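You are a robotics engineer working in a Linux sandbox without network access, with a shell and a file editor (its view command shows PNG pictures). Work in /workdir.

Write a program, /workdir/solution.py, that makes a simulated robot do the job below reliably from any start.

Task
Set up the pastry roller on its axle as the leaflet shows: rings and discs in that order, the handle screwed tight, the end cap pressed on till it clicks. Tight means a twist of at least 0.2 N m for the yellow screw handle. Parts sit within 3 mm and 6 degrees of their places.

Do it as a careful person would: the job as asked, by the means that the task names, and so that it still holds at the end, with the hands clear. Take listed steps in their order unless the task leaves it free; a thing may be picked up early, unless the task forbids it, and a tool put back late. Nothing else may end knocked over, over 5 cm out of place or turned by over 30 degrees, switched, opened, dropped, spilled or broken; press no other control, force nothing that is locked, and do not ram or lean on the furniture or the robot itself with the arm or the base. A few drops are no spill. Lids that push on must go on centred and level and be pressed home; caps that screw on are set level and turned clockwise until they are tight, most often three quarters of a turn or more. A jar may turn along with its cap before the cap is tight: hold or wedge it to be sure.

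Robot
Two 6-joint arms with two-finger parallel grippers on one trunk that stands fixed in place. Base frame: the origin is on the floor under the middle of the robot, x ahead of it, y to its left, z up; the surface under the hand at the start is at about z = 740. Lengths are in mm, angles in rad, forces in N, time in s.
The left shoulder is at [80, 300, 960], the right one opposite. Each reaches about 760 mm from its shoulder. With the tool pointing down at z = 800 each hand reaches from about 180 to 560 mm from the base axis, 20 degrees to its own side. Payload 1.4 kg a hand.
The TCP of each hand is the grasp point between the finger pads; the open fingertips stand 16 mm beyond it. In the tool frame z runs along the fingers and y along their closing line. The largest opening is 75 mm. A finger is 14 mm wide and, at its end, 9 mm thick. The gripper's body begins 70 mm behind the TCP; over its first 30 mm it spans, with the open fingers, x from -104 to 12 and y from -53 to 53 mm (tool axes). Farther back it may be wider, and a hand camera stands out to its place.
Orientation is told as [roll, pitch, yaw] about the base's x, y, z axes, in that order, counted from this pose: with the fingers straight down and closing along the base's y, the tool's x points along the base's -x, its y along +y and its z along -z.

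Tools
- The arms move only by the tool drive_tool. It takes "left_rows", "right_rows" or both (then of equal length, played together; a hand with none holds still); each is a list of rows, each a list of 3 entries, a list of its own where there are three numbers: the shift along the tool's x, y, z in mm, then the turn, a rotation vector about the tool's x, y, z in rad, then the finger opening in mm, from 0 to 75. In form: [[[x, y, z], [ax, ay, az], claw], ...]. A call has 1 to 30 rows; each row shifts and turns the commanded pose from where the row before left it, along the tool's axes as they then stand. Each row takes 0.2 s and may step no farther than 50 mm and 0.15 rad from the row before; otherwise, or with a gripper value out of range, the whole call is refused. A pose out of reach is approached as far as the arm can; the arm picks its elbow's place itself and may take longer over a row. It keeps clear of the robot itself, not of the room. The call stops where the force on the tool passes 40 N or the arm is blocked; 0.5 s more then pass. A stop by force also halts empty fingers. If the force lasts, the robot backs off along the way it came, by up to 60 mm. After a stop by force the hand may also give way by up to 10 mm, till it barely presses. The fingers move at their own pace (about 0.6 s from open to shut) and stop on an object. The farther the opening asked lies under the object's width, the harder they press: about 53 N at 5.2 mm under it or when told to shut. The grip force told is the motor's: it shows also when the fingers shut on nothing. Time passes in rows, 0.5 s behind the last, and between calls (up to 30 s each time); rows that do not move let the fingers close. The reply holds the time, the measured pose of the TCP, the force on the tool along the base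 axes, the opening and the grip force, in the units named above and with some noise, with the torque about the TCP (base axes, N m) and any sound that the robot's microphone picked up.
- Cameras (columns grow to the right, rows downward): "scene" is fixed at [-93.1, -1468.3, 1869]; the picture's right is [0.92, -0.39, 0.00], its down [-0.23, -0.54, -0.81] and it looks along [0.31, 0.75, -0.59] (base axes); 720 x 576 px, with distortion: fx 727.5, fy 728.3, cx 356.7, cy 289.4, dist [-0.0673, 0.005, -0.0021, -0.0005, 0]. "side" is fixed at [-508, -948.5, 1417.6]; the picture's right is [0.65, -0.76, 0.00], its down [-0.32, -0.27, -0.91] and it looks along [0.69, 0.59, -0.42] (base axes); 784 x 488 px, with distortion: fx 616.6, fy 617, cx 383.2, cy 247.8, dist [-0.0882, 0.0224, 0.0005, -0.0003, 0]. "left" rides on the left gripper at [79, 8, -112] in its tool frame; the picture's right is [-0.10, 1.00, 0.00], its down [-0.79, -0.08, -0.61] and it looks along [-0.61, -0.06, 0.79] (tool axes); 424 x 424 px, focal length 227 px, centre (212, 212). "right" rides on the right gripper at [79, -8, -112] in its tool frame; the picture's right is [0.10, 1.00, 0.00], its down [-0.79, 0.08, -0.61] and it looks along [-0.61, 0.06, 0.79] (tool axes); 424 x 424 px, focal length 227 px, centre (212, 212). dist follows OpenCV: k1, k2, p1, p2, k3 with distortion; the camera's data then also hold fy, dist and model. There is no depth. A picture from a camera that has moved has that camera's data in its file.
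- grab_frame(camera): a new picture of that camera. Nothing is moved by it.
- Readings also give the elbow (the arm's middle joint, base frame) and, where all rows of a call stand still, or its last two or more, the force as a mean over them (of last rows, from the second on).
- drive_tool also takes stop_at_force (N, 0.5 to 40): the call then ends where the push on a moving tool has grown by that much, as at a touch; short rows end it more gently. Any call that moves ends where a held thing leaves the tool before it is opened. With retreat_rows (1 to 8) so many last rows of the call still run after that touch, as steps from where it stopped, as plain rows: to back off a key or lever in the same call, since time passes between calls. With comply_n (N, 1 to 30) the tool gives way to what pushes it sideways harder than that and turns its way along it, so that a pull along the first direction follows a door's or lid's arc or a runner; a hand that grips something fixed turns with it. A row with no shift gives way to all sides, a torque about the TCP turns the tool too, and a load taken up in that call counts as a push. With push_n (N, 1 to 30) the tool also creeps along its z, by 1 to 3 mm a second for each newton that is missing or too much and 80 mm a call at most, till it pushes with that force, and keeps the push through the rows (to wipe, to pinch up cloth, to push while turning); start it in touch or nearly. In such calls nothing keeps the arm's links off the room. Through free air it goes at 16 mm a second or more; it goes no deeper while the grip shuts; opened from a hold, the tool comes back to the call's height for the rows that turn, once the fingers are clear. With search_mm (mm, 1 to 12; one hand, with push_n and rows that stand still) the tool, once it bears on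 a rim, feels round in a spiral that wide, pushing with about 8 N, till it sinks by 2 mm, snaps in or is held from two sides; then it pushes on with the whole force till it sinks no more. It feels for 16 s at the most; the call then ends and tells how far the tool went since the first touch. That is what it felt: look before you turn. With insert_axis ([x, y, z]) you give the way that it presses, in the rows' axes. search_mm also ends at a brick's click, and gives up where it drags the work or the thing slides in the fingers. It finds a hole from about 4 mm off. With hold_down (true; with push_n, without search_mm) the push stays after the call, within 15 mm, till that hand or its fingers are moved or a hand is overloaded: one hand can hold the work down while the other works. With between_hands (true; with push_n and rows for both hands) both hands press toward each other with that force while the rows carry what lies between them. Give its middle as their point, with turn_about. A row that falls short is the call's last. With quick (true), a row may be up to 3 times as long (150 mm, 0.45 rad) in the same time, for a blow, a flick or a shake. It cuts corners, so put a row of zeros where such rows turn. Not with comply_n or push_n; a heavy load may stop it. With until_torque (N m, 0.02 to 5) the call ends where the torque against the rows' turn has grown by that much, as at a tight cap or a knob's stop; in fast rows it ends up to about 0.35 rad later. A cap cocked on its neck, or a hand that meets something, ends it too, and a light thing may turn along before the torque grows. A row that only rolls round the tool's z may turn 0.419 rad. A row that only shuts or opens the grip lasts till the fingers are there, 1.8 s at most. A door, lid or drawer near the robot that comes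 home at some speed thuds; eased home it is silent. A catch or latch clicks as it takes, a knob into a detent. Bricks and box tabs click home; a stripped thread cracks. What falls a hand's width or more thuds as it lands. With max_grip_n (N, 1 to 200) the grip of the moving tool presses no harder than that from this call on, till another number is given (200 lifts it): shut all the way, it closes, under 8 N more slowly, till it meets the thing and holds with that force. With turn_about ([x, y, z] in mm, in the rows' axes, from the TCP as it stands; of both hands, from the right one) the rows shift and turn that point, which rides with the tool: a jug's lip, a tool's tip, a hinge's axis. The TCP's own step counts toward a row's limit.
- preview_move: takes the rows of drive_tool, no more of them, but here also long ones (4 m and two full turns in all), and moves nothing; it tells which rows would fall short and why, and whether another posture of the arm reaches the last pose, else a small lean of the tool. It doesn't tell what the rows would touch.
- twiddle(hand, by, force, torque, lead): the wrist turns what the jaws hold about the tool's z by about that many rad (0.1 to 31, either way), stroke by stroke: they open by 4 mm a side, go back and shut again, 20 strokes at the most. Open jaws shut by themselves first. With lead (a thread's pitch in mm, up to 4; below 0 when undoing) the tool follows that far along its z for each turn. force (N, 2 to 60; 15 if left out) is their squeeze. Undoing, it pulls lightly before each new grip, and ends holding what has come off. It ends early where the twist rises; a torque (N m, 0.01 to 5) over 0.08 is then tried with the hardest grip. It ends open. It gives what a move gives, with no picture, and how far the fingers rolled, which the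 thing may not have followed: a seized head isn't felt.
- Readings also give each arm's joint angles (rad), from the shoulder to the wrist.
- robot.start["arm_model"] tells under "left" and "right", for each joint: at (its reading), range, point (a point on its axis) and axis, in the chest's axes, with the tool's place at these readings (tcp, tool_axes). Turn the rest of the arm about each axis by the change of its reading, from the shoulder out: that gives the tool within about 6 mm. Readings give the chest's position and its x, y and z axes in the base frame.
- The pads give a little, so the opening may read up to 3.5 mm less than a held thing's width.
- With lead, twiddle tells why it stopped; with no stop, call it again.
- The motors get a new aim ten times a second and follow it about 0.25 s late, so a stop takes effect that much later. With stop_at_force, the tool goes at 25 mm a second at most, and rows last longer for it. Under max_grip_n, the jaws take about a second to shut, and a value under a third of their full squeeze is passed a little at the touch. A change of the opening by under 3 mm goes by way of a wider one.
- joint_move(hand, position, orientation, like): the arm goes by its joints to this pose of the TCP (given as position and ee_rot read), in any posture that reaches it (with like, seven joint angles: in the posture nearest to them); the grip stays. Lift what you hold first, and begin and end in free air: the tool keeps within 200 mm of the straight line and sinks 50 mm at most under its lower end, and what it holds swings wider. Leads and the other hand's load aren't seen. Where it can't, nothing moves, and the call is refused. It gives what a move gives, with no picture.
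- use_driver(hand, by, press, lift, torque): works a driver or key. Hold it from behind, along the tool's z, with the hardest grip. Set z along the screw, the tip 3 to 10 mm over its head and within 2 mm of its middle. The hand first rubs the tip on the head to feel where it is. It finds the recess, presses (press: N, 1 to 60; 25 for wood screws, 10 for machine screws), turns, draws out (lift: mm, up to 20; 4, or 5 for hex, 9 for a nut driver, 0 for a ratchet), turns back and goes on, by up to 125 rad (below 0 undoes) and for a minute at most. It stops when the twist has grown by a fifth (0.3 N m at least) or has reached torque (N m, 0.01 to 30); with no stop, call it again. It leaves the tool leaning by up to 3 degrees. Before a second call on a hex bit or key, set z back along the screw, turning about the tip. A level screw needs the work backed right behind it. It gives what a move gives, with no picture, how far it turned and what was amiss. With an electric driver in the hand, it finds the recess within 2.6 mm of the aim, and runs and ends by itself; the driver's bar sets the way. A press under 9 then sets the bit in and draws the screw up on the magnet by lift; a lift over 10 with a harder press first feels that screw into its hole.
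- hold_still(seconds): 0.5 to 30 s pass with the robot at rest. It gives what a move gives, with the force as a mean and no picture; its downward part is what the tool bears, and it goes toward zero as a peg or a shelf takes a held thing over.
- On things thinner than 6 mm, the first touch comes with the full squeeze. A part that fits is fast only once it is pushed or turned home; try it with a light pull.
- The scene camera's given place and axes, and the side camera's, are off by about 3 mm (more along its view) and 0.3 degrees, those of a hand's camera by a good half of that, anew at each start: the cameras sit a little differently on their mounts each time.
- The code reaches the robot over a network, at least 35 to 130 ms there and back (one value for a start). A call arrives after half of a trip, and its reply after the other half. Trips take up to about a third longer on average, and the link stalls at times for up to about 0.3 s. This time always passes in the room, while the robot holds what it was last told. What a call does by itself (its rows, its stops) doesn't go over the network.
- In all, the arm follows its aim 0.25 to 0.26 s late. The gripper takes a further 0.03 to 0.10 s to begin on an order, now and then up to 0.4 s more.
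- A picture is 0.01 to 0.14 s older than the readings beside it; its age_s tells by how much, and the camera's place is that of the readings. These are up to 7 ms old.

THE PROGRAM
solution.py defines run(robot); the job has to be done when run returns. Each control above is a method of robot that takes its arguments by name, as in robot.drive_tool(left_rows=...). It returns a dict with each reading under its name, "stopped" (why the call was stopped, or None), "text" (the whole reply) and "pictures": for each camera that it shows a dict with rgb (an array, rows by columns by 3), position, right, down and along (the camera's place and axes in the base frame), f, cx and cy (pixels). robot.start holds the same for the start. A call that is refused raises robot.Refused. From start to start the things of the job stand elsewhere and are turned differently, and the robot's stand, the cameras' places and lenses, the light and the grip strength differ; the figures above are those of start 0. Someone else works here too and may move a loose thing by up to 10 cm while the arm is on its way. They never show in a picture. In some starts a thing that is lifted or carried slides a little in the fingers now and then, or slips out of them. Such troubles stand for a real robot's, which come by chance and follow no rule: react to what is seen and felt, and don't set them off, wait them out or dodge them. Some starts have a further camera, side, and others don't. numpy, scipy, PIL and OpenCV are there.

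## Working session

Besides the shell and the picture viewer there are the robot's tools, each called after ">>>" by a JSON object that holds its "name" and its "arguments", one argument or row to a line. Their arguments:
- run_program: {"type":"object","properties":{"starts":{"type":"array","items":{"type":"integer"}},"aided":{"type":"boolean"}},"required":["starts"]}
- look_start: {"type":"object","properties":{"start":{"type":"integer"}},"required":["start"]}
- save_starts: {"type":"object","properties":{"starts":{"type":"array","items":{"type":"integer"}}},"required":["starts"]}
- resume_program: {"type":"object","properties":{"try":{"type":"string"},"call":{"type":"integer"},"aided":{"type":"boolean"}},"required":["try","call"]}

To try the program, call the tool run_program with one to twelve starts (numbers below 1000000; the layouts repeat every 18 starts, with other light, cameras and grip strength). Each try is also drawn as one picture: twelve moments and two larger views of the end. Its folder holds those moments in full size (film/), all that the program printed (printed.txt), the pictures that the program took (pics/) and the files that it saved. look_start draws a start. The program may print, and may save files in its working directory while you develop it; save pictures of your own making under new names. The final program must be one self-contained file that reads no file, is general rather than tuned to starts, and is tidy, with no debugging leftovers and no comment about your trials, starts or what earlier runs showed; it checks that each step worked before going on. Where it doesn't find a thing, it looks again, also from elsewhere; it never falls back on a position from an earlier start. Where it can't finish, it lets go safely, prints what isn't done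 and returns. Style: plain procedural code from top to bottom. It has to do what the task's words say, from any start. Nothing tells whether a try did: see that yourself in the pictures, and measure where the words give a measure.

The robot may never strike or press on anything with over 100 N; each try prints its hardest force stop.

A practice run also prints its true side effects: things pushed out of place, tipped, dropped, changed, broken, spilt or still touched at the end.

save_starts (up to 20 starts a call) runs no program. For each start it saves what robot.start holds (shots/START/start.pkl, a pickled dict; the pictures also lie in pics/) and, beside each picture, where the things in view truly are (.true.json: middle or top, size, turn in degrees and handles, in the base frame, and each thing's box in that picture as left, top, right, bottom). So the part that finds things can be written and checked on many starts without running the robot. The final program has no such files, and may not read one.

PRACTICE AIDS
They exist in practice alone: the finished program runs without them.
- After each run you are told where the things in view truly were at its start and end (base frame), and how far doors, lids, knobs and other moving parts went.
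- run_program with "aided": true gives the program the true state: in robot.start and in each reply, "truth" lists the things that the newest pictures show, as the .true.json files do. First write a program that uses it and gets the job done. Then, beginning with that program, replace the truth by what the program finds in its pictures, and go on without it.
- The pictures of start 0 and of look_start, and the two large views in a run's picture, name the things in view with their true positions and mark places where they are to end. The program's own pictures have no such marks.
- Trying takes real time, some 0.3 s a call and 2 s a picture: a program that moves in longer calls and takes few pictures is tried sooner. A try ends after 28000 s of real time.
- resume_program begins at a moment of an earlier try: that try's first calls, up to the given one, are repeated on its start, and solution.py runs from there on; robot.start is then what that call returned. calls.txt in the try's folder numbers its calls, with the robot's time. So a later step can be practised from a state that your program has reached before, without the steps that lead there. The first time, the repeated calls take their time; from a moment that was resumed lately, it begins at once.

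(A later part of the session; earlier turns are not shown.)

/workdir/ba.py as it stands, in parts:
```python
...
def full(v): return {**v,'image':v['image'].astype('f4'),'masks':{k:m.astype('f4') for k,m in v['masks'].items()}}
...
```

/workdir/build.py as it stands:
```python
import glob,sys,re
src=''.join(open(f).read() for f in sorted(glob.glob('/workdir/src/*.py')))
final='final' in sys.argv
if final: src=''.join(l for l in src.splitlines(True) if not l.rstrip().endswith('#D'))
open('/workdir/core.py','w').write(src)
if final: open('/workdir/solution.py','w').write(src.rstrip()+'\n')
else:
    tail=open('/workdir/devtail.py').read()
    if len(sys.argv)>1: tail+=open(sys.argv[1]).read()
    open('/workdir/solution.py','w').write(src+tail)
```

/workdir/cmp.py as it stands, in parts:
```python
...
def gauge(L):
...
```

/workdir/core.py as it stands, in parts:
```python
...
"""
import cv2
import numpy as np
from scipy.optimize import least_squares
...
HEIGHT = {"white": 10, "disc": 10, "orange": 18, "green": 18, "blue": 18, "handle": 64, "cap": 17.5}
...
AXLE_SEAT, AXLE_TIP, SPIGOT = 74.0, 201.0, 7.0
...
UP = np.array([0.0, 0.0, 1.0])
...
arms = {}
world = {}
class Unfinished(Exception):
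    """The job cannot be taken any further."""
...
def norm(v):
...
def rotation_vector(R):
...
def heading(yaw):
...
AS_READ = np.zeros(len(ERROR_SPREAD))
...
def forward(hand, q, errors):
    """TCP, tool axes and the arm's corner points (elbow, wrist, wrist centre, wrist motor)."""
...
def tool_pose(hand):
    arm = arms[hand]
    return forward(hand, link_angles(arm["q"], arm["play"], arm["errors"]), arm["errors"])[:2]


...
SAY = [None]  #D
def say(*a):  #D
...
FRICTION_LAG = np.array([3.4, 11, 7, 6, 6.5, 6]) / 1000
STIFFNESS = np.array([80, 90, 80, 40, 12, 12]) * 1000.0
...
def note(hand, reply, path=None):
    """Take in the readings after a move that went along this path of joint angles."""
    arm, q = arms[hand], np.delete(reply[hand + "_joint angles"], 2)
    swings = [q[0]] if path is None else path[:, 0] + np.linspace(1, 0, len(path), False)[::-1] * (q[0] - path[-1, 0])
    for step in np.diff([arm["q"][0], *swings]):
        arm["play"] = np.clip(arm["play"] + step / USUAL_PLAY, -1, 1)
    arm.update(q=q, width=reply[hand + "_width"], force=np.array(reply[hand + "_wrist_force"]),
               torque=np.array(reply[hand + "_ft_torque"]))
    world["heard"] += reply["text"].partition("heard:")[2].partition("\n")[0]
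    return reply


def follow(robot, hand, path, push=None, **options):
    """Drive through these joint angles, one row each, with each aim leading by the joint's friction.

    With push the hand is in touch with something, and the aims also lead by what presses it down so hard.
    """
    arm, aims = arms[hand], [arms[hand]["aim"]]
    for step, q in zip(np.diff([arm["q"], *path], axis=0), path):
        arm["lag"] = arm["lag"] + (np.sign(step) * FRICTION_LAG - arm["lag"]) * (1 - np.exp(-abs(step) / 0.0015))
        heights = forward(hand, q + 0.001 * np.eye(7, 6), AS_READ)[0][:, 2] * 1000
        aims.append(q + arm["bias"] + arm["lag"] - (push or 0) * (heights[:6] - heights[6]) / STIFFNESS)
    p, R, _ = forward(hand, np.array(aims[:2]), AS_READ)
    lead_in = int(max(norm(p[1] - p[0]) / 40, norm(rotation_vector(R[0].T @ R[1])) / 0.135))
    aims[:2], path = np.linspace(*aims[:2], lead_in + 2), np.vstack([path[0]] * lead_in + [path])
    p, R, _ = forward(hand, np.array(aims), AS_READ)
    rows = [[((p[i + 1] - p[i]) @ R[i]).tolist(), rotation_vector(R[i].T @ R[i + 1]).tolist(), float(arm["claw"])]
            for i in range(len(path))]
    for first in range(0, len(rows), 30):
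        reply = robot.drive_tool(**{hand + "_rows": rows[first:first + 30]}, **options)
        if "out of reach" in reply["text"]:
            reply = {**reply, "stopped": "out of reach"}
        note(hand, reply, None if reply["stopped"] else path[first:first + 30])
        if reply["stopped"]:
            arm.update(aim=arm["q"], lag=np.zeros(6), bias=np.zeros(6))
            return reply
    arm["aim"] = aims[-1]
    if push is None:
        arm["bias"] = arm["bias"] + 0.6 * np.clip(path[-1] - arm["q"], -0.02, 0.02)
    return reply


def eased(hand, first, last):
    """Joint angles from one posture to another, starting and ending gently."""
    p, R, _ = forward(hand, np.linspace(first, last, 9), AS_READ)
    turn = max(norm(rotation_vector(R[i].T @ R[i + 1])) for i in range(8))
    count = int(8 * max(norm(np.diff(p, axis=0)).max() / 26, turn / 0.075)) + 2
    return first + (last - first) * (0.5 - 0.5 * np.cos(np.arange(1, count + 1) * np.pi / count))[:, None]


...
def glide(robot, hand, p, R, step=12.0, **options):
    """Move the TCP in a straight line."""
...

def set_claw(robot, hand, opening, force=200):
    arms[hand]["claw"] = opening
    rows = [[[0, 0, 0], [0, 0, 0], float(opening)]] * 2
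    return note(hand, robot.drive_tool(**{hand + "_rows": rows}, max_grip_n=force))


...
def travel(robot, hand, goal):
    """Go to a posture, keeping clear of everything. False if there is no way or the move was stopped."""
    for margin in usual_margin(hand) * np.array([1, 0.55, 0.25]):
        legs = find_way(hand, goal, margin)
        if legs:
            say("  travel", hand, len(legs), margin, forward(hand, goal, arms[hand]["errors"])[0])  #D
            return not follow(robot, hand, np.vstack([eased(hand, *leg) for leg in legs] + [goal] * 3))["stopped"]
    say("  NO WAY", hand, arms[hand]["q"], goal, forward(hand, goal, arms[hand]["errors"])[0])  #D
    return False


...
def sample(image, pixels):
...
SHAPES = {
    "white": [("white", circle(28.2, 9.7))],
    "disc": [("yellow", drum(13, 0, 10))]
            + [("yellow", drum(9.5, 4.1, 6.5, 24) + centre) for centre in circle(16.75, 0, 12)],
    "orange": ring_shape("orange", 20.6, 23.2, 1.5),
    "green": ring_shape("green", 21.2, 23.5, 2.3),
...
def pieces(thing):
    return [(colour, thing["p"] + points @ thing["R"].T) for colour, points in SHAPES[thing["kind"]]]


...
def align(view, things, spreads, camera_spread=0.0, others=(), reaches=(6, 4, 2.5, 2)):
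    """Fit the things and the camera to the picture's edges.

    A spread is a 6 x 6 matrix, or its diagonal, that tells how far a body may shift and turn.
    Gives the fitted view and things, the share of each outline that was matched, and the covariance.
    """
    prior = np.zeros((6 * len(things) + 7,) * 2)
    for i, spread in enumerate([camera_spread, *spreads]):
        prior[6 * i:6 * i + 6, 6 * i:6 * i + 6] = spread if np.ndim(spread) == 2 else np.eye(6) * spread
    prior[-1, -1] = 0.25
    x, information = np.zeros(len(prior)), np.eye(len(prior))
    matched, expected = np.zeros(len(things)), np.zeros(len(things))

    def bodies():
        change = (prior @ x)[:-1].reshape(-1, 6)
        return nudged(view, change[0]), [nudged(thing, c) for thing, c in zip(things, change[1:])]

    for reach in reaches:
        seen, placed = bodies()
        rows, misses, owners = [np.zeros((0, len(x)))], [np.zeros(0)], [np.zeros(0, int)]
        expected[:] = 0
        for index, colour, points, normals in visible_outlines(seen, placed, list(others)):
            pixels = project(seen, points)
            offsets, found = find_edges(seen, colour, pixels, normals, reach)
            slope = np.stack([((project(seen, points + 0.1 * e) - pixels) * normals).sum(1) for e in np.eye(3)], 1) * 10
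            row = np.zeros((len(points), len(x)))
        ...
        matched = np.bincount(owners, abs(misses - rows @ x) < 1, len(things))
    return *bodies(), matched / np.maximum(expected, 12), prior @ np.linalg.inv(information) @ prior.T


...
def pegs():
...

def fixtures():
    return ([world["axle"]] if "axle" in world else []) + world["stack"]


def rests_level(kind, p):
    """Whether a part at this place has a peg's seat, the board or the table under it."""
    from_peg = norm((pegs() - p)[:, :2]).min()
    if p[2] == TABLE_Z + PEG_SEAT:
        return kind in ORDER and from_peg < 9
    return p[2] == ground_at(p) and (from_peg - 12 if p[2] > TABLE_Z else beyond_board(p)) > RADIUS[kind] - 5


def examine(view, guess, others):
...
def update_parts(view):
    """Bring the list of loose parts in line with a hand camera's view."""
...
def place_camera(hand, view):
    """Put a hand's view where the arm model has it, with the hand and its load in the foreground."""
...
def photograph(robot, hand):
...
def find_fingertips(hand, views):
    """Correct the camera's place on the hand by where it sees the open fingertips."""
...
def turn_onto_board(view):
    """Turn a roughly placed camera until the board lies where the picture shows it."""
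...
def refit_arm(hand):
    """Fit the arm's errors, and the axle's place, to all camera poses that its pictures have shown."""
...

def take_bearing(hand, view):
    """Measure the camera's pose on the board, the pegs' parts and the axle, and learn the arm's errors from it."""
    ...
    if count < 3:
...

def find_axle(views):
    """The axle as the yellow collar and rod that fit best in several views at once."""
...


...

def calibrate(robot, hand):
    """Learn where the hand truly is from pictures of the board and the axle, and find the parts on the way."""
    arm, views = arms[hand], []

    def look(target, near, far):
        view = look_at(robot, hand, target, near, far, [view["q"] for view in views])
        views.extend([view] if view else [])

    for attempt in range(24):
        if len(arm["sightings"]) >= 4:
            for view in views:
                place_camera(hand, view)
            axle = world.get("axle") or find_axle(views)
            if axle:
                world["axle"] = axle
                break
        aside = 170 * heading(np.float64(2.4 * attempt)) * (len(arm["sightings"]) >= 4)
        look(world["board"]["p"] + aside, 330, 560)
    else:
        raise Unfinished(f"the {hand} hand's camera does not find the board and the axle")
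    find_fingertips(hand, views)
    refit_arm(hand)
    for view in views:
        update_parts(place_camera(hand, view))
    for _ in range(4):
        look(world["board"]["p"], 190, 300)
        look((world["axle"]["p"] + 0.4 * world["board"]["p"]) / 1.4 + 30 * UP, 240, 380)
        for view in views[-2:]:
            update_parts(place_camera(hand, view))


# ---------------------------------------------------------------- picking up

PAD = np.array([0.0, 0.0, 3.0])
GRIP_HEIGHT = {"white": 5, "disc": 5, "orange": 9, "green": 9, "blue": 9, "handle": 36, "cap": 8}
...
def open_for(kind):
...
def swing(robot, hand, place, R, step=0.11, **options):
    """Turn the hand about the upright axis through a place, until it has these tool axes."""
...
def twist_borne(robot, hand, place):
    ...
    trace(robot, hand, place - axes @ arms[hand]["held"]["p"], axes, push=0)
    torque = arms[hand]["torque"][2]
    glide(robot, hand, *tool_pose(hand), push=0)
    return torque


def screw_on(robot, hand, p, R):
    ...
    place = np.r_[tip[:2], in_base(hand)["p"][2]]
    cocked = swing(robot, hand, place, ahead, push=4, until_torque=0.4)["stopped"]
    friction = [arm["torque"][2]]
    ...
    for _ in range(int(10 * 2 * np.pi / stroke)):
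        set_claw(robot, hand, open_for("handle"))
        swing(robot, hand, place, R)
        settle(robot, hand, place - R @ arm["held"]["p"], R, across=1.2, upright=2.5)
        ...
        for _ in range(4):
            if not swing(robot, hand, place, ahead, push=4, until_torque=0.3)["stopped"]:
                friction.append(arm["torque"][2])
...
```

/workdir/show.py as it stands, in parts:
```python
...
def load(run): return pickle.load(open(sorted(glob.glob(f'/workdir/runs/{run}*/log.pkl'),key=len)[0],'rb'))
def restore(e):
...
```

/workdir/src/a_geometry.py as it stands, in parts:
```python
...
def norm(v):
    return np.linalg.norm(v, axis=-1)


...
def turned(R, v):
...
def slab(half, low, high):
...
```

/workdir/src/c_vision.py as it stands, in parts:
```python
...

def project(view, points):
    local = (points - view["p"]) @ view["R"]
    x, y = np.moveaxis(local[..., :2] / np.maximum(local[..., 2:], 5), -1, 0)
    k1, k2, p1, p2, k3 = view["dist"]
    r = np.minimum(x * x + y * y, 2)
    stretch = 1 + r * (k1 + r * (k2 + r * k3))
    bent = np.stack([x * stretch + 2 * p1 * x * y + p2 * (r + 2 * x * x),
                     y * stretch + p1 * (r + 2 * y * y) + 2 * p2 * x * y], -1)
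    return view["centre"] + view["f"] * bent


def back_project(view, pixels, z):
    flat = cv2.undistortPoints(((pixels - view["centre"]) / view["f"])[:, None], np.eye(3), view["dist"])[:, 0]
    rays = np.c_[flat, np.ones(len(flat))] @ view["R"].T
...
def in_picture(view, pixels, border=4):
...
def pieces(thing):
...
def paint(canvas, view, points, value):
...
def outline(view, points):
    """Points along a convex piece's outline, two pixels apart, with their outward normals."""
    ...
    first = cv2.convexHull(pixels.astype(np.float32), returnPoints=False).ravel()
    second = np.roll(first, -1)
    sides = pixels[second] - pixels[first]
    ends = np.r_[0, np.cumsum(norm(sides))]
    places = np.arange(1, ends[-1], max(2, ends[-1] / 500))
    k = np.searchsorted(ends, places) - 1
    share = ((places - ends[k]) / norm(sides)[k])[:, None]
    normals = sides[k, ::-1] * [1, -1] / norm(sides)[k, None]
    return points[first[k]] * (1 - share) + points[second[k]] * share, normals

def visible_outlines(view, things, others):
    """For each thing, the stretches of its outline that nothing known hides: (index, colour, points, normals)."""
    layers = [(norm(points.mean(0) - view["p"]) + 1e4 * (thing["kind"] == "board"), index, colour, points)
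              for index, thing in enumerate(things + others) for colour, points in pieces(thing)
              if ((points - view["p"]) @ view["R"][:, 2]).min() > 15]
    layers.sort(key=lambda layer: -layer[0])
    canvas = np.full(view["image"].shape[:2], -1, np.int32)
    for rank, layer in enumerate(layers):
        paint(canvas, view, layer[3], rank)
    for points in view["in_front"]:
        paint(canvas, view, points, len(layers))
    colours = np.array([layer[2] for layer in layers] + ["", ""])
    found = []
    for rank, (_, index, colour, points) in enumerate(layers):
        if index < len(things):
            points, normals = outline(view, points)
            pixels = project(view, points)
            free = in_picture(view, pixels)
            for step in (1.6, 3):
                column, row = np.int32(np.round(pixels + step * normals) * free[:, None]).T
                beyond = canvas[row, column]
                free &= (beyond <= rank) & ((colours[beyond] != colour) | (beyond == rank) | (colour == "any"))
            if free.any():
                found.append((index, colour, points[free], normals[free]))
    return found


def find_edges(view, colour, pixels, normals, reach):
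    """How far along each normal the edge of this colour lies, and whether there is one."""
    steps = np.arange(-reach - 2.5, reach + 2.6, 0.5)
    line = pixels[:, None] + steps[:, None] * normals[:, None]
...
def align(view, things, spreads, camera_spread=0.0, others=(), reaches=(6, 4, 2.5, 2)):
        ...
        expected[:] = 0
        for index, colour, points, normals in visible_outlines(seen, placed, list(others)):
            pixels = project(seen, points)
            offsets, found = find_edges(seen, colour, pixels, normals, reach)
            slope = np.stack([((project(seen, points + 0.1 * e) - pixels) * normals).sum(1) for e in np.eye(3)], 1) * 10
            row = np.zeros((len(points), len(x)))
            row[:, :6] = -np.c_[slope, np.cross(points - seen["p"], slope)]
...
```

```bash
cd /workdir; cp -r src src_v015; python3 - <<'E'
import re
def sub(f,a,b,n=1):
    s=open(f).read();assert s.count(a)>=1,(f,a);open(f,'w').write(s.replace(a,b) if n==0 else s.replace(a,b,n))
def block(f,start,end,new):
    s=open(f).read();i=s.index(start);j=s.index(end,i+1) if end else len(s);open(f,'w').write(s[:i]+new+s[j:])

f='src/b_motion.py'
block(f,'def follow(','def eased(','''def lead(hand, path, push):
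    """Aims for these joint angles that lead by the joints' friction, and by what presses the hand down with push."""
    arm, aims = arms[hand], []
    for step, q in zip(np.diff([arm["q"], *path], axis=0), path):
        arm["lag"] = arm["lag"] + (np.sign(step) * FRICTION_LAG - arm["lag"]) * (1 - np.exp(-abs(step) / 0.0015))
        heights = forward(hand, q + 0.001 * np.eye(7, 6), AS_READ)[0][:, 2] * 1000
        aims.append(q + arm["bias"] + arm["lag"] - push * (heights[:6] - heights[6]) / STIFFNESS)
    p, R, _ = forward(hand, np.array([arm["aim"], aims[0]]), AS_READ)
    extra = int(max(norm(p[1] - p[0]) / 40, norm(rotation_vector(R[0].T @ R[1])) / 0.135))
    return np.vstack([np.linspace(arm["aim"], aims[0], extra + 1, endpoint=False), aims])


def drive(robot, hand, aims, path=None, **options):
    """Send the arm through these aims, of which the first is its present one. True unless it was stopped."""
    arm = arms[hand]
    p, R, _ = forward(hand, np.array(aims), AS_READ)
    rows = [[((p[i + 1] - p[i]) @ R[i]).tolist(), rotation_vector(R[i].T @ R[i + 1]).tolist(), float(arm["claw"])]
            for i in range(len(aims) - 1)]
    reply = robot.drive_tool(**{hand + "_rows": rows}, **options)
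    note(hand, reply, None if reply["stopped"] else path)
    arm["aim"], fell_short = aims[-1], "out of reach" in reply["text"]
    if reply["stopped"] or fell_short:
        arm.update(aim=arm["q"], lag=np.zeros(6), bias=np.zeros(6))
    if fell_short:
        with suppress(robot.Refused):  # an absolute move makes the robot's aim known again
            robot.joint_move(hand=hand, position=list(reply[hand + "_position"]),
                             orientation=list(reply[hand + "_ee_rot"]), like=list(reply[hand + "_joint angles"]))
    return not reply["stopped"]


def follow(robot, hand, path, push=None, **options):
    """Drive through these joint angles, one row each. True unless the arm was stopped.

    A push tells that the hand is in touch with something. In free air the arm's sag is learnt from where it ends.
    """
    arm = arms[hand]
    for first in range(0, len(path), 26):
        stretch = path[first:first + 26]
        if not drive(robot, hand, lead(hand, stretch, push or 0), stretch, **options):
            return False
    if push is None:
        miss = path[-1] - arm["q"]
        arm["bias"] = arm["bias"] + 0.6 * miss / max(1, abs(miss).max() / 0.02)
    return True


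''')
sub(f,'''    world["heard"] += reply["text"].partition("heard:")[2].partition("\\n")[0]
    return reply
''','''    world["heard"] += reply["text"].partition("heard:")[2].partition("\\n")[0]
''')
block(f,'def set_claw(','# ----','''def relax(robot, hand):
    """Stop pressing: bring the aim back to where the hand is."""
    follow(robot, hand, np.array([arms[hand]["q"]] * 2), push=0)


def set_claw(robot, hand, opening, force=200):
    arms[hand]["claw"] = opening
    drive(robot, hand, [arms[hand]["aim"]] * 3, max_grip_n=force)


''')
sub(f,'''            return not follow(robot, hand, np.vstack([eased(hand, *leg) for leg in legs] + [goal] * 3))["stopped"]
''','''            path = np.vstack([eased(hand, *leg) for leg in legs] + [goal] * 3)
            return follow(robot, hand, path) and abs(arms[hand]["q"] - goal).max() < 0.15
''')
sub('src/a_geometry.py','import cv2\n','from contextlib import suppress\n\nimport cv2\n')

f='src/c_vision.py'
sub(f,'''    return [(colour, thing["p"] + points @ thing["R"].T) for colour, points in SHAPES[thing["kind"]]]''',
'''    shape = thing.get("shape") or SHAPES[thing["kind"]]
    return [(colour, thing["p"] + points @ thing["R"].T) for colour, points in shape]''')
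sub(f,'''    Gives the fitted view and things, the share of each outline that was matched, and the covariance.''',
'''    Gives the fitted view (with the count of matched edge points as its support), the fitted things,
    the share of each outline that was matched, and the covariance.''')
sub(f,'''    return *bodies(), matched / np.maximum(expected, 12), prior @ np.linalg.inv(information) @ prior.T''',
'''    seen, placed = bodies()
    covariance = prior @ np.linalg.inv(information) @ prior.T
    return {**seen, "support": matched.sum()}, placed, matched / np.maximum(expected, 12), covariance''')

f='src/d_survey.py'
block(f,'def fixtures(','def rests_level','''def fixtures():
    """The axle with all that is on it as one thing, in a list that is empty until the axle is found."""
    shape, top = SHAPES["axle"][:2], AXLE_SEAT
    for part in world["stack"]:
        shape += [(colour, points @ part["R"].T + top * UP) for colour, points in SHAPES[part["kind"]]]
        top += HEIGHT[part["kind"]]
    shape += [(colour, np.maximum(points, [-99, -99, top])) for colour, points in SHAPES["axle"][2:]
              if points[:, 2].max() > top]
    return [{**world["axle"], "shape": shape}] if "axle" in world else []


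''')

f='src/e_looking.py'
block(f,'def take_bearing(','def find_axle(','''def landmarks():
    """The things on which a camera's pose is measured, how far each may be off, and what else may hide them."""
    things, others = [world["board"]] + fixtures(), []
    spreads = [0.0, [6, 6, 0, 0, 0, 0]][:len(things)]
    for part in world["parts"]:
        peg = pegs()[np.argmin(norm(pegs() - part["p"]))]
        if part["level"] and norm(peg - part["p"]) < 4 and part["kind"] == "disc" and "disc" not in world["moved"]:
            things.append({**part, "p": peg})
            spreads.append([0.2, 0.2, 0, 0, 0, 0.03])
        else:
            others.append(part)
    return things, spreads, others


def measure(view, experience):
    """Where a view shows its camera and the axle to be, with the weights of these figures; None if it cannot tell.

    The fewer pictures the arm model rests on, the farther from its forecast the camera is sought.
    """
    things, spreads, others = landmarks()
    fits = [align(view, things, spreads, [5] * 3 + [0.02] * 3, others, (5, 3, 2, 2))]
    for rough in [view] + ([turn_onto_board(view)] if experience < 12 else []):
        rough = align(rough, things, [0.0] * len(things), [20] * 3 + [0.08] * 3, others, (16, 12, 8, 6, 4))[0]
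        fit = align(rough, things, spreads, [15] * 3 + [0.05] * 3, others, (4, 3, 2, 2))
        if experience < 3 or (fit[0]["support"] > 1.15 * fits[0][0]["support"] + 20 and fit[2].max() > 0.55):
            fits.append(fit)
    seen, fitted, shares, covariance = max(fits[experience < 3:], key=lambda fit: fit[0]["support"])
    say("  bearing", seen["p"] - view["p"], rotation_vector(seen["R"] @ view["R"].T) * 57.3, shares, [int(f[0]["support"]) for f in fits])  #D
    if shares[0] < 0.25 and (experience < 3 or shares.max() < 0.55):
        return None
    chosen = np.r_[0:6, 12, 13] if "axle" in world else np.r_[0:8]
    noise = covariance[np.ix_(chosen, chosen)] * 2 + np.diag([0.35] * 3 + [0.0015] * 3 + [0.2] * 2) ** 2
    weights = np.linalg.inv(np.linalg.cholesky(noise))
    weights[6:] *= "axle" in world and shares[1] > 0.45
    axle = fitted[1]["p"][:2] if "axle" in world else np.zeros(2)
    return view["q"], view["play"], seen["p"], seen["R"], axle, weights


def take_bearing(hand, view):
    """Learn more about the arm's errors from a view of the board or the axle, and place the view anew."""
    sighting = measure(view, len(arms[hand]["sightings"]))
    if sighting:
        arms[hand]["sightings"].append(sighting)
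        refit_arm(hand)
        place_camera(hand, view)


''')
block(f,'def calibrate(',None,'''def calibrate(robot, hand):
    """Learn where the hand truly is from pictures of the board and the axle, and find the parts on the way."""
    arm, views, known = arms[hand], [], world["parts"]

    def look(target, near, far):
        view = look_at(robot, hand, target, near, far, [view["q"] for view in views])
        views.extend([view] if view else [])

    def review():
        """Go through all pictures again with what is known by now. True once the axle is found."""
        find_fingertips(hand, views)
        for _ in range(2):
            sightings = [measure(place_camera(hand, view), len(arm["sightings"])) for view in views]
            arm["sightings"] = list(filter(None, sightings)) or arm["sightings"]
            refit_arm(hand)
            if not world["stack"] and (axle := find_axle([place_camera(hand, view) for view in views])):
                world["axle"] = axle
        world["parts"] = [dict(part) for part in known]
        for view in views:
            update_parts(place_camera(hand, view))
        return "axle" in world

    for attempt in range(24):
        if len(arm["sightings"]) >= 4 and review():
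            break
        aside = 170 * heading(np.float64(2.4 * attempt)) * (len(arm["sightings"]) >= 4)
        look(world["board"]["p"] + aside, 330, 560)
    else:
        raise Unfinished(f"the {hand} hand's camera does not find the board and the axle")
    for _ in range(4):
        look(world["board"]["p"], 190, 300)
        look((world["axle"]["p"] + 0.4 * world["board"]["p"]) / 1.4 + 30 * UP, 240, 380)
    review()
''')

f='src/g_screwing.py'
sub(f,'''    torque = arms[hand]["torque"][2]
    glide(robot, hand, *tool_pose(hand), push=0)
''','''    torque = arms[hand]["torque"][2]
    relax(robot, hand)
''')
sub(f,'''    cocked = swing(robot, hand, place, ahead, push=4, until_torque=0.4)["stopped"]''','''    cocked = not swing(robot, hand, place, ahead, push=4, until_torque=0.4)''')
sub(f,'''            if not swing(robot, hand, place, ahead, push=4, until_torque=0.3)["stopped"]:''','''            if swing(robot, hand, place, ahead, push=4, until_torque=0.3):''')
sub(f,'''        set_claw(robot, hand, open_for("handle"))
''','''        relax(robot, hand)
        set_claw(robot, hand, open_for("handle"))
''')
sub('src/f_handling.py','''    arm = arms[hand]
    set_claw(robot, hand, open_for(arm["held"]["kind"]) if arm["held"] else 75)''','''    arm = arms[hand]
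    relax(robot, hand)
    set_claw(robot, hand, open_for(arm["held"]["kind"]) if arm["held"] else 75)''')
E
grep -n 'stopped' src/*.py; python3 build.py
cat > t32.py <<'E'
# replay of the calibrations with the present code
from cmp import *
import core,time
def calib(run,verbose=False):
    L=load(run);out=[]
    for h in ('right','left'):
        E=[e for e in L['log'] if e['cam']==h]
        if not E: continue
        restore(E[0]);first=iter(E)
        if h=='left': pass
        def look_at(robot,hand,*a):
            e=next(first)
            class R:
                def grab_frame(s,camera): return {'pictures':{camera:e['picture']}}
            arms[h]['play']=pickle.loads(e['state'])[0][h]['play']
            view=photograph(R(),h)
            if not arms[h]['sightings']: find_fingertips(h,[view])
            say(' [%d]'%e['n']);take_bearing(h,view);return view
        core.look_at=look_at;t=time.time();a0=world.get('axle',{}).get('p')
        SAY[0]=sys.stdout if verbose else None
        calibrate(None,h)
        import io;SAY[0]=io.StringIO();refit_arm(h);rms=SAY[0].getvalue().split()[-1];SAY[0]=None
        G=gauge(L);A=np.array([x['centre'] for x in things(L['truth']) if 'axle' in x['name']][0])
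        print(run,h,len(arms[h]['sightings']),'rms',rms,'axle err',(G(world['axle']['p'])-A)[:2],'before',None if a0 is None else (G(a0)-A)[:2],'parts',len(world['parts']),len(world['wanted']),'%.0fs'%(time.time()-t),flush=True)
if __name__=='__main__':
    for r in sys.argv[1:]:
        if r!='v': calib(r,'v' in sys.argv)
E
python3 t32.py 015_start26 015_start19 015_start20 015_start22 015_start25 015_start27
```

```text
src/b_motion.py:43:    """Send the arm through these aims, of which the first is its present one. True unless it was stopped."""
src/b_motion.py:49:    note(hand, reply, None if reply["stopped"] else path)
src/b_motion.py:51:    if reply["stopped"] or fell_short:
src/b_motion.py:57:    return not reply["stopped"]
src/b_motion.py:61:    """Drive through these joint angles, one row each. True unless the arm was stopped.
src/b_motion.py:242:    """Go to a posture, keeping clear of everything. False if there is no way or the move was stopped."""
015_start26 right 12 rms 1.52 axle err [0.7 0.9] before None parts 11 11 63s
015_start26 left 12 rms 1.68 axle err [15.2 13.5] before [-3.7 13. ] parts 10 11 72s
015_start19 right 12 rms 0.89 axle err [-0.1 -0.1] before None parts 10 11 59s
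015_start19 left 12 rms 1.34 axle err [-0.4  1.6] before [0.2 0.4] parts 9 9 74sTraceback (most recent call last):
  File "/workdir/t32.py", line 27, in <module>
    if r!='v': calib(r,'v' in sys.argv)
               ~~~~~^^^^^^^^^^^^^^^^^^^
  File "/workdir/t32.py", line 23, in calib
    G=gauge(L);A=np.array([x['centre'] for x in things(L['truth']) if 'axle' in x['name']][0])
                          ~~~~~~~~~~~~~~~~~~~~~~~~~~~~~~~~~~~~~~~~~~~~~~~~~~~~~~~~~~~~~~~~^^^
IndexError: list index out of range
```

```bash
cd /workdir; python3 - <<'E'
s=open('t32.py').read()
s=s.replace("[x['centre'] for x in things(L['truth']) if 'axle' in x['name']][0]","[x['centre'] for e in [L]+L['log'] for x in things(e['truth']) if 'axle' in x['name']][0]")
open('t32.py','w').write(s)
E
python3 -m cProfile -s cumtime t32.py 015_start22 v > v/prof.txt; grep -v "axle?" v/prof.txt | sed 's/  */ /g' | cut -c1-140 | sed -n '1,125p' | grep -v "refit"
```

```text
 [3]
 bearing [-0.6 1.1 -4.7] [3.1 0.1 1.5] [0.6] [58, 152, 153]
 [5]
 bearing [-1.8 0.7 0.2] [-0.3 -0.3 -0. ] [0.7] [148, 150, 146]
 [7]
 bearing [ 4.1 -1.7 1.8] [ 0. -0.4 0.1] [0.6] [110, 101, 111]
 [9]
 bearing [-0.7 0.7 1.1] [-0.1 -0.3 -0.1] [0.6] [108]
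 bearing [-0.1 -0.6 -0. ] [0.1 0.1 0.1] [0.6] [154]
 bearing [-1.2 -0.3 0.8] [-0.1 -0.1 -0.1] [0.7] [147]
 bearing [ 2.1 -0.9 0.3] [0. 0.1 0.2] [0.6] [113]
 bearing [-1.2 -0.1 1.2] [-0.1 -0.1 -0.1] [0.5] [105]
 bearing [1. 0.4 0.7] [-0. 0.2 0.1] [0.7 0.8] [296]
 bearing [-0.7 0.1 2.7] [-0.2 0.1 -0.1] [0.7 0.9] [289]
 bearing [ 2.3 -0. 2.3] [-0.2 0.2 0.2] [0.6 1. ] [284]
 bearing [ 0.6 -1.1 4.5] [-0.3 0.2 -0.1] [0.6 0.9] [254]
 [11]
 bearing [-0.2 -0.9 -2.5] [ 0. 0.2 -0.1] [0.5 0. 1. 1. 0.4 1. ] [386]
 [13]
 bearing [1. 2.4 1.8] [-0.2 0. 0.1] [0.6 0.9 0. 1. 0.9 0. ] [313]
 [15]
 bearing [-0.7 -0.8 0.9] [-0.2 -0.1 0. ] [0.4 0. 0.8 0.9 0.6 0.9] [358]
 [18]
 bearing [1.3 1.8 0.1] [-0.2 0.1 0.2] [0.3 0.9 1. 0.9 0.7 0.9] [418]
 [20]
 bearing [-0.3 -0.3 0.3] [ 0. -0.1 0. ] [0.6 0. 1. 0.9 0.8 1. ] [511]
 [22]
 bearing [-0.8 1.3 -1.2] [ 0. -0.4 0. ] [0.7 0.9 1. 1. 0.7 0.9] [696]
 [24]
 bearing [-1.1 0.4 -0.9] [-0.1 0. 0. ] [0.6 0. 0.8 0.9 0.8 1. ] [451]
 [26]
 bearing [1.6 0.2 0.2] [0. 0.2 0.1] [0.4 1. 0.9 0.7 0.8 0.6] [435]
 bearing [-0.2 -1.3 0.1] [0.2 0.1 0. ] [0.7 0.8 1. 1. 0.9 0.9] [528]
 bearing [-0.9 -0.5 0.3] [-0. -0.1 -0.1] [0.7 0.9 1. 0.9 1. 1. ] [475]
 bearing [0.1 0. 1.4] [-0.1 0. 0.1] [0.6 1. 0.9 1. 0.9 0.9] [439]
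 bearing [-0.3 -0.8 1.9] [-0.2 0. -0.1] [0.7 0.9 1. 0.9 0.9 0.9] [429]
 bearing [-0.4 -1. -0.4] [ 0.2 0. -0.1] [0.5 0. 0.9 1. 0.4 1. ] [386]
 bearing [0.4 0.7 1.1] [-0.1 0.1 0. ] [0.6 0.9 0. 1. 0.9 0. ] [324]
 bearing [ 0.2 -0.1 0.9] [-0.1 -0.2 -0. ] [0.4 0. 0.7 0.9 0.7 0.8] [361]
 bearing [1. 0.2 0.5] [-0.3 0.2 0.1] [0.3 1. 1. 0.9 0.7 0.9] [420]
 bearing [-0.1 -0.4 0.7] [ 0.1 -0. 0. ] [0.6 0. 1. 0.9 0.8 1. ] [511]
 bearing [-0.8 0.7 -0.6] [ 0. -0.3 0. ] [0.7 0.9 1. 1. 0.7 0.9] [694]
 bearing [-0.7 0.2 -0.4] [-0.1 -0. 0. ] [0.6 0. 0.8 1. 0.8 1. ] [453]
 bearing [-0.8 0.6 0.4] [ 0. 0.1 -0.1] [0.4 1. 0.9 0.7 0.9 0.6] [439]
 bearing [-0. -1.3 -0.1] [0.3 0.1 0. ] [0.7 0.8 1. 1. 1. 0.9] [530]
 bearing [-0.7 -0.4 0. ] [-0. -0.1 -0.1] [0.7 0.9 1. 0.9 1. 1. ] [475]
 bearing [0.3 0.3 1.1] [-0.1 -0. 0.1] [0.6 1. 0.9 1. 0.9 0.9] [437]
 bearing [-0.1 -0.6 1.6] [-0.1 0. -0.1] [0.7 0.9 1. 0.9 0.9 0.9] [428]
 bearing [-0.5 -1.1 -0.6] [ 0.2 0. -0.1] [0.5 0. 1. 1. 0.3 1. ] [385]
 bearing [0.6 0.7 0.7] [-0.1 0.1 0. ] [0.6 0.9 0. 1. 0.9 0. ] [320]
 bearing [ 0.4 -0. 0.8] [-0.1 -0.1 -0. ] [0.4 0. 0.7 0.9 0.7 0.8] [354]
 bearing [1.4 0.3 0.3] [-0.3 0.2 0.1] [0.3 0.9 1. 0.9 0.7 0.9] [414]
 bearing [-0. -0.5 0.5] [ 0.1 -0. 0. ] [0.6 0. 1. 0.9 0.8 1. ] [512]
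 bearing [-0.7 0.8 -0.9] [ 0. -0.3 0. ] [0.7 0.9 1. 1. 0.7 0.9] [693]
 bearing [-0.6 0.3 -0.5] [-0.1 0. 0. ] [0.6 0. 0.8 1. 0.8 1. ] [453]
 bearing [0.3 0.8 0.1] [ 0. 0.1 -0.1] [0.4 1. 0.9 0.7 0.8 0.6] [440]
015_start22 right 12 rms 0.90 axle err [ 0.2 -0.1] before None parts 11 11 106s
 [120]
 bearing [-11.5 0.8 -3.5] [-2.6 -0.3 3.6] [0.9 0.6 1. 1. ] [262, 361, 359]
 [122]
 bearing [ 2.6 -0.1 -4.5] [1.3 0.1 0.2] [0.9 0.6 0.9 0.9] [325, 481, 481]
 [124]
 bearing [ 0.4 -3.1 1. ] [ 0.4 0.1 -0.1] [0.8 0. 1. 1. ] [369, 369, 369]
 [126]
 bearing [ 9.2 -0.2 2.4] [ 0. 0.9 -0.2] [0.9 0.2 0.8 0.4] [297]
 bearing [-3.8 -0.5 -4.8] [-0.1 -0.7 0.1] [0.9 0.6 0.9 1. ] [362]
 bearing [-0.7 -1.8 0.6] [ 0. -0. 0.1] [0.9 0.6 0.9 0.9] [479]
 bearing [-0.7 0.3 -0.3] [-0.1 -0.1 -0.1] [0.8 0. 1. 1. ] [369]
 bearing [ 2.9 1.5 -0.6] [-0.2 0.2 -0. ] [0.9 0.3 0.8 0.4] [299]
 bearing [-3.8 -0.3 -4.8] [-0.1 -0.7 0.1] [0.9 0.6 0.9 1. ] [363]
 bearing [-0.6 -1.9 0.6] [ 0.1 -0. 0.2] [0.8 0.7 0.9 0.9] [478]
 bearing [-0.8 0.4 -0.3] [-0.1 -0.1 -0.1] [0.8 0. 1. 1. ] [370]
 bearing [ 2.7 1.6 -0.7] [-0.2 0.2 0. ] [0.9 0.3 0.8 0.4] [301]
 [128]
 bearing [-9.3 3.7 -0.7] [-0. -0.3 -0. ] [0.9 0. 0.7] [193]
 [130]
 bearing [-5.1 4.4 -4.4] [-0.6 -0.6 -0.1] [0.9 0.5 0.8] [353]
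 [132]
 bearing [-0.8 -5.7 1.4] [ 0.6 -0. 0.1] [0.9 0. 0.8] [364]
 [134]
 bearing [ 0.1 1.6 -1.2] [-0.5 0. 0.1] [0.8 0.6 0.7] [292]
 [137]
 bearing [ 0.5 0.7 -0.5] [-0.1 -0.6 -0.1] [0.8 0. 0.8] [277]
 [139]
 bearing [ 0.2 -0.5 1.3] [-0.2 -0.2 -0. ] [0.9 0.7 0.9] [329]
 [141]
 bearing [-0.2 -0.2 -0.3] [ 0.3 -0.1 0. ] [1. 0. 0.8] [274]
 [143]
 bearing [7.2 0.9 3.9] [-0. 0.9 -0.1] [0.9 0.6 0.8] [293]
 bearing [-3.5 1. -2.1] [-0.1 -0.5 0. ] [0.9 0.6 0.9] [318]
 bearing [-2.1 -0.3 0.2] [-0. -0. 0.1] [0.9 0.6 1. ] [434]
 bearing [ 1. 1.2 -0.4] [-0.2 0. -0. ] [0.8 0. 0.9] [290]
 bearing [5.2 1.5 0.9] [-0.4 0.5 -0.2] [0.9 0.2 0.8] [280]
 bearing [-2.8 1.4 -1.2] [-0.3 -0.4 -0.1] [0.9 0. 0.7] [187]
 bearing [-1.4 4.3 -4.3] [-0.7 -0.4 -0.1] [0.9 0.5 0.8] [346]
```

```bash
cd /workdir; grep "^015" v/prof.txt; grep -A28 "cumulative" v/prof.txt | cut -c1-130 | sed 's/  */ /g' | tail -24; python3 show.py 015_start22 122,130,134,139,143,126 60,0,364,240 1.4 3
```

```text
015_start22 right 12 rms 0.90 axle err [ 0.2 -0.1] before None parts 11 11 106s
015_start22 left 12 rms 1.95 axle err [1.2 1.7] before [0.6 0.6] parts 7 7 105s
 1 0.004 0.004 210.937 210.937 t32.py:4(calib)
 2 0.001 0.000 210.292 105.146 core.py:1065(calibrate)
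 1616 8.566 0.005 189.192 0.117 core.py:628(align)
 4 0.004 0.001 160.184 40.046 core.py:1073(review)
 88 0.014 0.000 125.467 1.426 core.py:985(measure)
 7014 9.608 0.001 89.820 0.013 core.py:574(visible_outlines)
 32 0.015 0.000 70.672 2.209 core.py:883(update_parts)
 695059 45.574 0.000 70.232 0.000 core.py:481(project)
 286 0.021 0.000 63.752 0.223 core.py:848(examine)
 24 0.000 0.000 50.107 2.088 core.py:1069(look)
 24 0.001 0.000 50.107 2.088 t32.py:11(look_at)
 24 0.001 0.000 49.460 2.061 core.py:1009(take_bearing)
 73391 14.739 0.000 39.201 0.001 core.py:601(find_edges)
 94214 6.658 0.000 32.345 0.000 core.py:560(outline)
 552 0.011 0.000 31.947 0.058 core.py:683(fit_closely)
 286 0.007 0.000 31.545 0.110 core.py:674(fit_thing)
 210471 2.100 0.000 27.292 0.000 core.py:555(paint)
 1137031 6.747 0.000 23.352 0.000 numeric.py:1482(moveaxis)
 2368302 9.452 0.000 14.394 0.000 numeric.py:1420(normalize_axis_tuple)
 773658 1.564 0.000 12.885 0.000 core.py:36(norm)
 146814 3.950 0.000 12.604 0.000 numeric.py:1556(cross)
 774928 5.961 0.000 11.150 0.000 _linalg.py:2623(norm)
 321339 7.031 0.000 9.658 0.000 _index_tricks_impl.py:344(__getitem__)
 4 0.008 0.002 9.466 2.366 core.py:1018(find_axle)
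```

View /workdir/v/a.png

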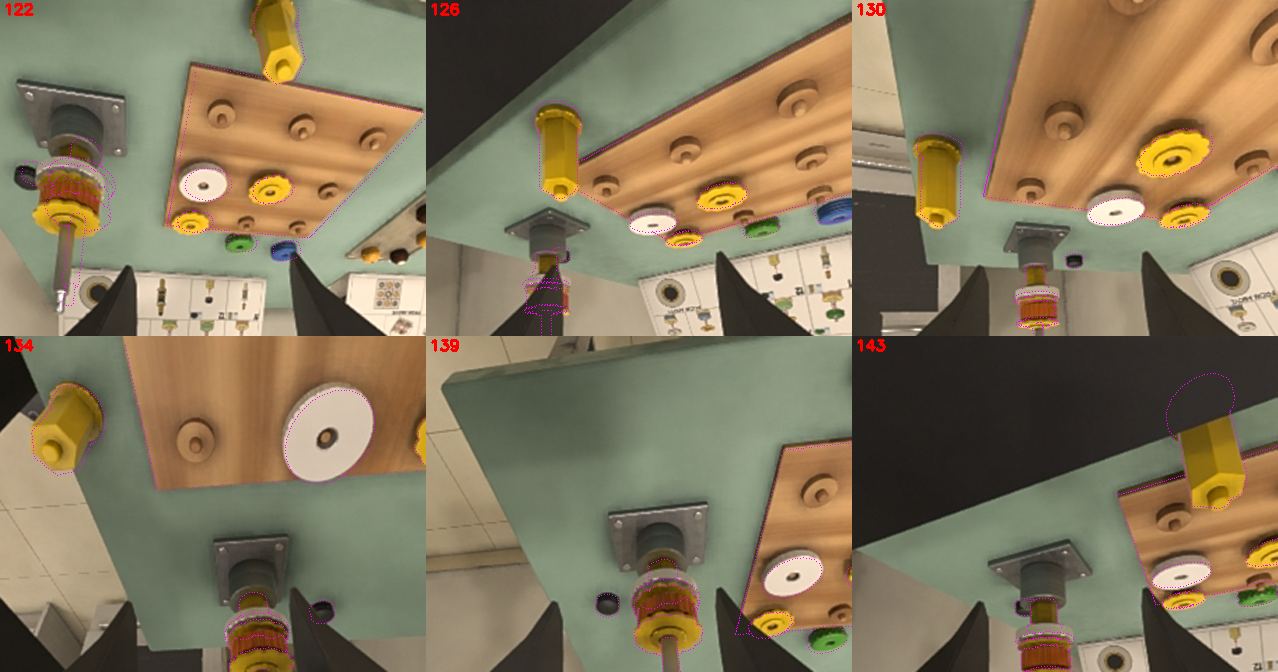

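```bash
cd /workdir; cat > ed.py <<'E'
def sub(f,a,b,n=1):
    f='/workdir/src/'+f;s=open(f).read();assert s.count(a)>=1,(f,a);open(f,'w').write(s.replace(a,b) if n==0 else s.replace(a,b,n))
def block(f,start,end,new):
    f='/workdir/src/'+f;s=open(f).read();i=s.index(start);j=s.index(end,i+1) if end else len(s);open(f,'w').write(s[:i]+new+s[j:])
E
python3 - <<'E'
from ed import *
f='c_vision.py'
block(f,'def project(','def back_project','''def project(view, points):
    local = (points - view["p"]) @ view["R"]
    flat = local[..., :2] / np.maximum(local[..., 2:], 5)
    if view["dist"].any():
        (k1, k2, p1, p2, k3), x, y = view["dist"], flat[..., 0], flat[..., 1]
        r = np.minimum(x * x + y * y, 2)
        stretch = 1 + r * (k1 + r * (k2 + r * k3))
        flat = np.stack([x * stretch + 2 * p1 * x * y + p2 * (r + 2 * x * x),
                         y * stretch + p1 * (r + 2 * y * y) + 2 * p2 * x * y], -1)
    return view["centre"] + view["f"] * flat


''')
block(f,'def visible_outlines(','def find_edges','''def visible_outlines(view, things, others):
    """The stretches of the things' outlines that nothing known hides: {(index, colour): (points, normals)}."""
    layers = [(norm(points.mean(0) - view["p"]) + 1e4 * (thing["kind"] == "board"), index, colour, points)
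              for index, thing in enumerate(things + others) for colour, points in pieces(thing)
              if ((points - view["p"]) @ view["R"][:, 2]).min() > 15]
    layers.sort(key=lambda layer: -layer[0])
    canvas = np.full(view["image"].shape[:2], -1, np.int32)
    for rank, points in enumerate([layer[3] for layer in layers] + view["in_front"]):
        paint(canvas, view, points, min(rank, len(layers)))
    colours = np.array([layer[2] for layer in layers] + ["", ""])
    stretches = {}
    for rank, (_, index, colour, points) in enumerate(layers):
        if index < len(things):
            points, normals = outline(view, points)
            stretches.setdefault((index, colour), []).append(np.c_[points, normals, np.full(len(points), rank)])
    found = {}
    for (index, colour), table in stretches.items():
        points, normals, rank = np.split(np.vstack(table), [3, 5], 1)
        pixels, rank = project(view, points), rank[:, 0]
        free = in_picture(view, pixels)
        for step in (1.6, 3):
            column, row = np.int32(np.round(pixels + step * normals) * free[:, None]).T
            beyond = canvas[row, column]
            free &= (beyond <= rank) & ((colours[beyond] != colour) | (beyond == rank) | (colour == "any"))
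        if free.any():
            found[index, colour] = points[free], normals[free]
    return found


''')
sub(f,'''        for index, colour, points, normals in visible_outlines(seen, placed, list(others)):''','''        for (index, colour), (points, normals) in visible_outlines(seen, placed, list(others)).items():''')
sub(f,'''            slope = np.stack([((project(seen, points + 0.1 * e) - pixels) * normals).sum(1) for e in np.eye(3)], 1) * 10
''','''            slope = 10 * turned(project(seen, points[:, None] + 0.1 * np.eye(3)) - pixels[:, None], normals)
''')
sub(f,'''    second = np.roll(first, -1)
    sides = pixels[second] - pixels[first]
    ends = np.r_[0, np.cumsum(norm(sides))]
''','''    second = np.append(first[1:], first[0])
    sides = pixels[second] - pixels[first]
    lengths = norm(sides)
    ends = np.append(0, np.cumsum(lengths))
''')
sub(f,'''    share = ((places - ends[k]) / norm(sides)[k])[:, None]
    normals = sides[k, ::-1] * [1, -1] / norm(sides)[k, None]''','''    share = ((places - ends[k]) / lengths[k])[:, None]
    normals = sides[k, ::-1] * [1, -1] / lengths[k, None]''')
sub('a_geometry.py','    return np.linalg.norm(v, axis=-1)','    return np.sqrt((v * v).sum(-1))')
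E
sed -i 's/for i,c,P,n in (visible_outlines({\*\*v,.in_front.:\[\]},things,\[\]) if things else \[\]):/for P,n in (visible_outlines({**v,"in_front":[]},things,[]).values() if things else []):/' show.py
python3 build.py; (python3 t32.py 015_start22 015_start20 015_start27 > v/o1.txt 2>&1 &) ; cat > t33.py <<'E'
from t32 import *
SHAPES['board']=[('wood',slab(121.75,0.5,7.5))]
for r in sys.argv[1:]: calib(r)
E
python3 t33.py 015_start22 015_start20 015_start27; sleep 5; cat v/o1.txt; python3 show.py 015_start22 126,130 130,0,340,140 3 2 raw
```

```text
015_start22 right 12 rms 1.71 axle err [-0.2 -3.2] before None parts 11 11 39s
015_start22 left 12 rms 1.42 axle err [-0.4  0. ] before [0.6 0.6] parts 7 7 38s
015_start20 right 12 rms 1.45 axle err [ 1.2 -1.6] before None parts 11 11 33s
015_start20 left 12 rms 1.28 axle err [-0.6  1. ] before [1.2 0.8] parts 5 5 33s
015_start27 right 12 rms 1.37 axle err [-0.6 -1.1] before None parts 10 11 45s
015_start22 right 12 rms 1.11 axle err [ 0.4 -0.1] before None parts 11 11 44s
015_start22 left 12 rms 1.95 axle err [1.2 1.7] before [0.6 0.6] parts 7 7 38s
015_start20 right 12 rms 1.27 axle err [0.8 0.4] before None parts 11 11 36s
015_start20 left 12 rms 1.57 axle err [-1.   1.9] before [1.2 0.8] parts 5 5 33s
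```

View /workdir/v/a.png

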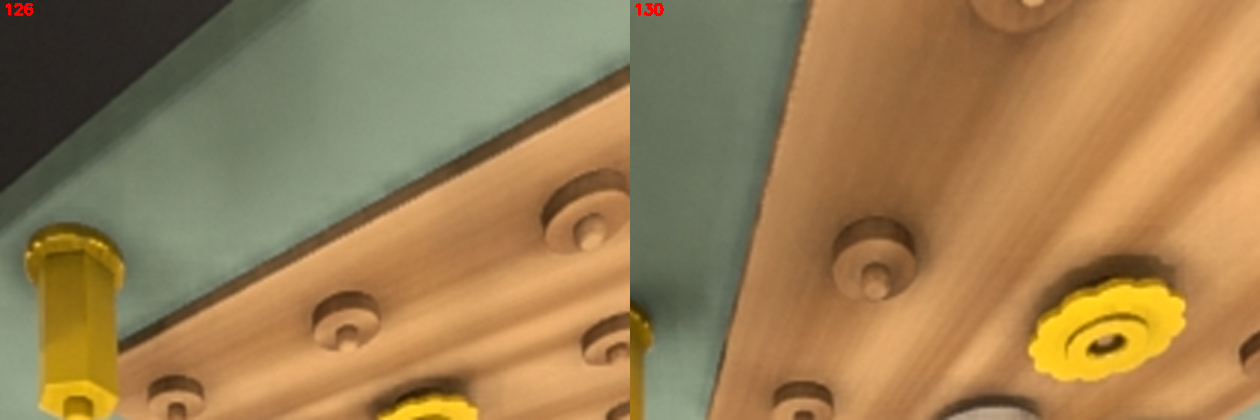

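```bash
cd /workdir; cat > t34.py <<'E'
from cmp import *
cols=[]
for run in ('015_start22','015_start20','015_start27','015_start19','015_start25'):
    L=load(run);rows=[]
    E=[e for e in L['log'] if e['cam']=='right'][:12]
    last=[e for e in L['log'] if e['cam']=='right'][13]
    for e in E:
        v=restore(e);pl=v['play'];a,w=pickle.loads(last['state']);arms.update(a);world.update(w);place_camera('right',v)
        things_,spreads,others=landmarks()
        seen,f,sh,_=align(v,things_[1:],spreads[1:],[1.5]*3+[.004]*3,others,(3,2,2))
        B=world['board'];vo=visible_outlines(seen,[{**B,'shape':[('wood',slab(122,8,8))]}],things_[1:]+others)
        for P,n in vo.values():
            px=project(seen,P);th=((project(seen,P-8*UP)-px)*n).sum(1);sc=norm(P-seen['p'])/227
            st=np.arange(-6,12,.25)
            prof=sample(seen['image'],px[:,None]+st[:,None]*n[:,None]);m=sample(seen['masks']['wood'],px[:,None]+st[:,None]*n[:,None])
            for k in range(0,len(P),3): rows.append((th[k],prof[k],m[k]))
    rows.sort(key=lambda r:r[0]);rows=[rows[int(i)] for i in np.linspace(0,len(rows)-1,500)]
    im=np.clip(np.array([r[1] for r in rows]),0,255).astype(np.uint8)[...,::-1].copy();mk=np.repeat(np.uint8(np.array([r[2] for r in rows])*255)[...,None],3,-1)
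    for I in (im,mk):
        I[::4,24]=(255,0,255)
        for i,r in enumerate(rows):
            if r[0]>0 and i%2: I[i,min(71,int(round(24+4*r[0])))]=(255,0,0)
    cols+=[im,mk]
cv2.imwrite('v/a.png',cv2.resize(np.hstack(cols),None,fx=2,fy=1.5,interpolation=cv2.INTER_NEAREST))
E
python3 t34.py
```

```text
(no output)
```

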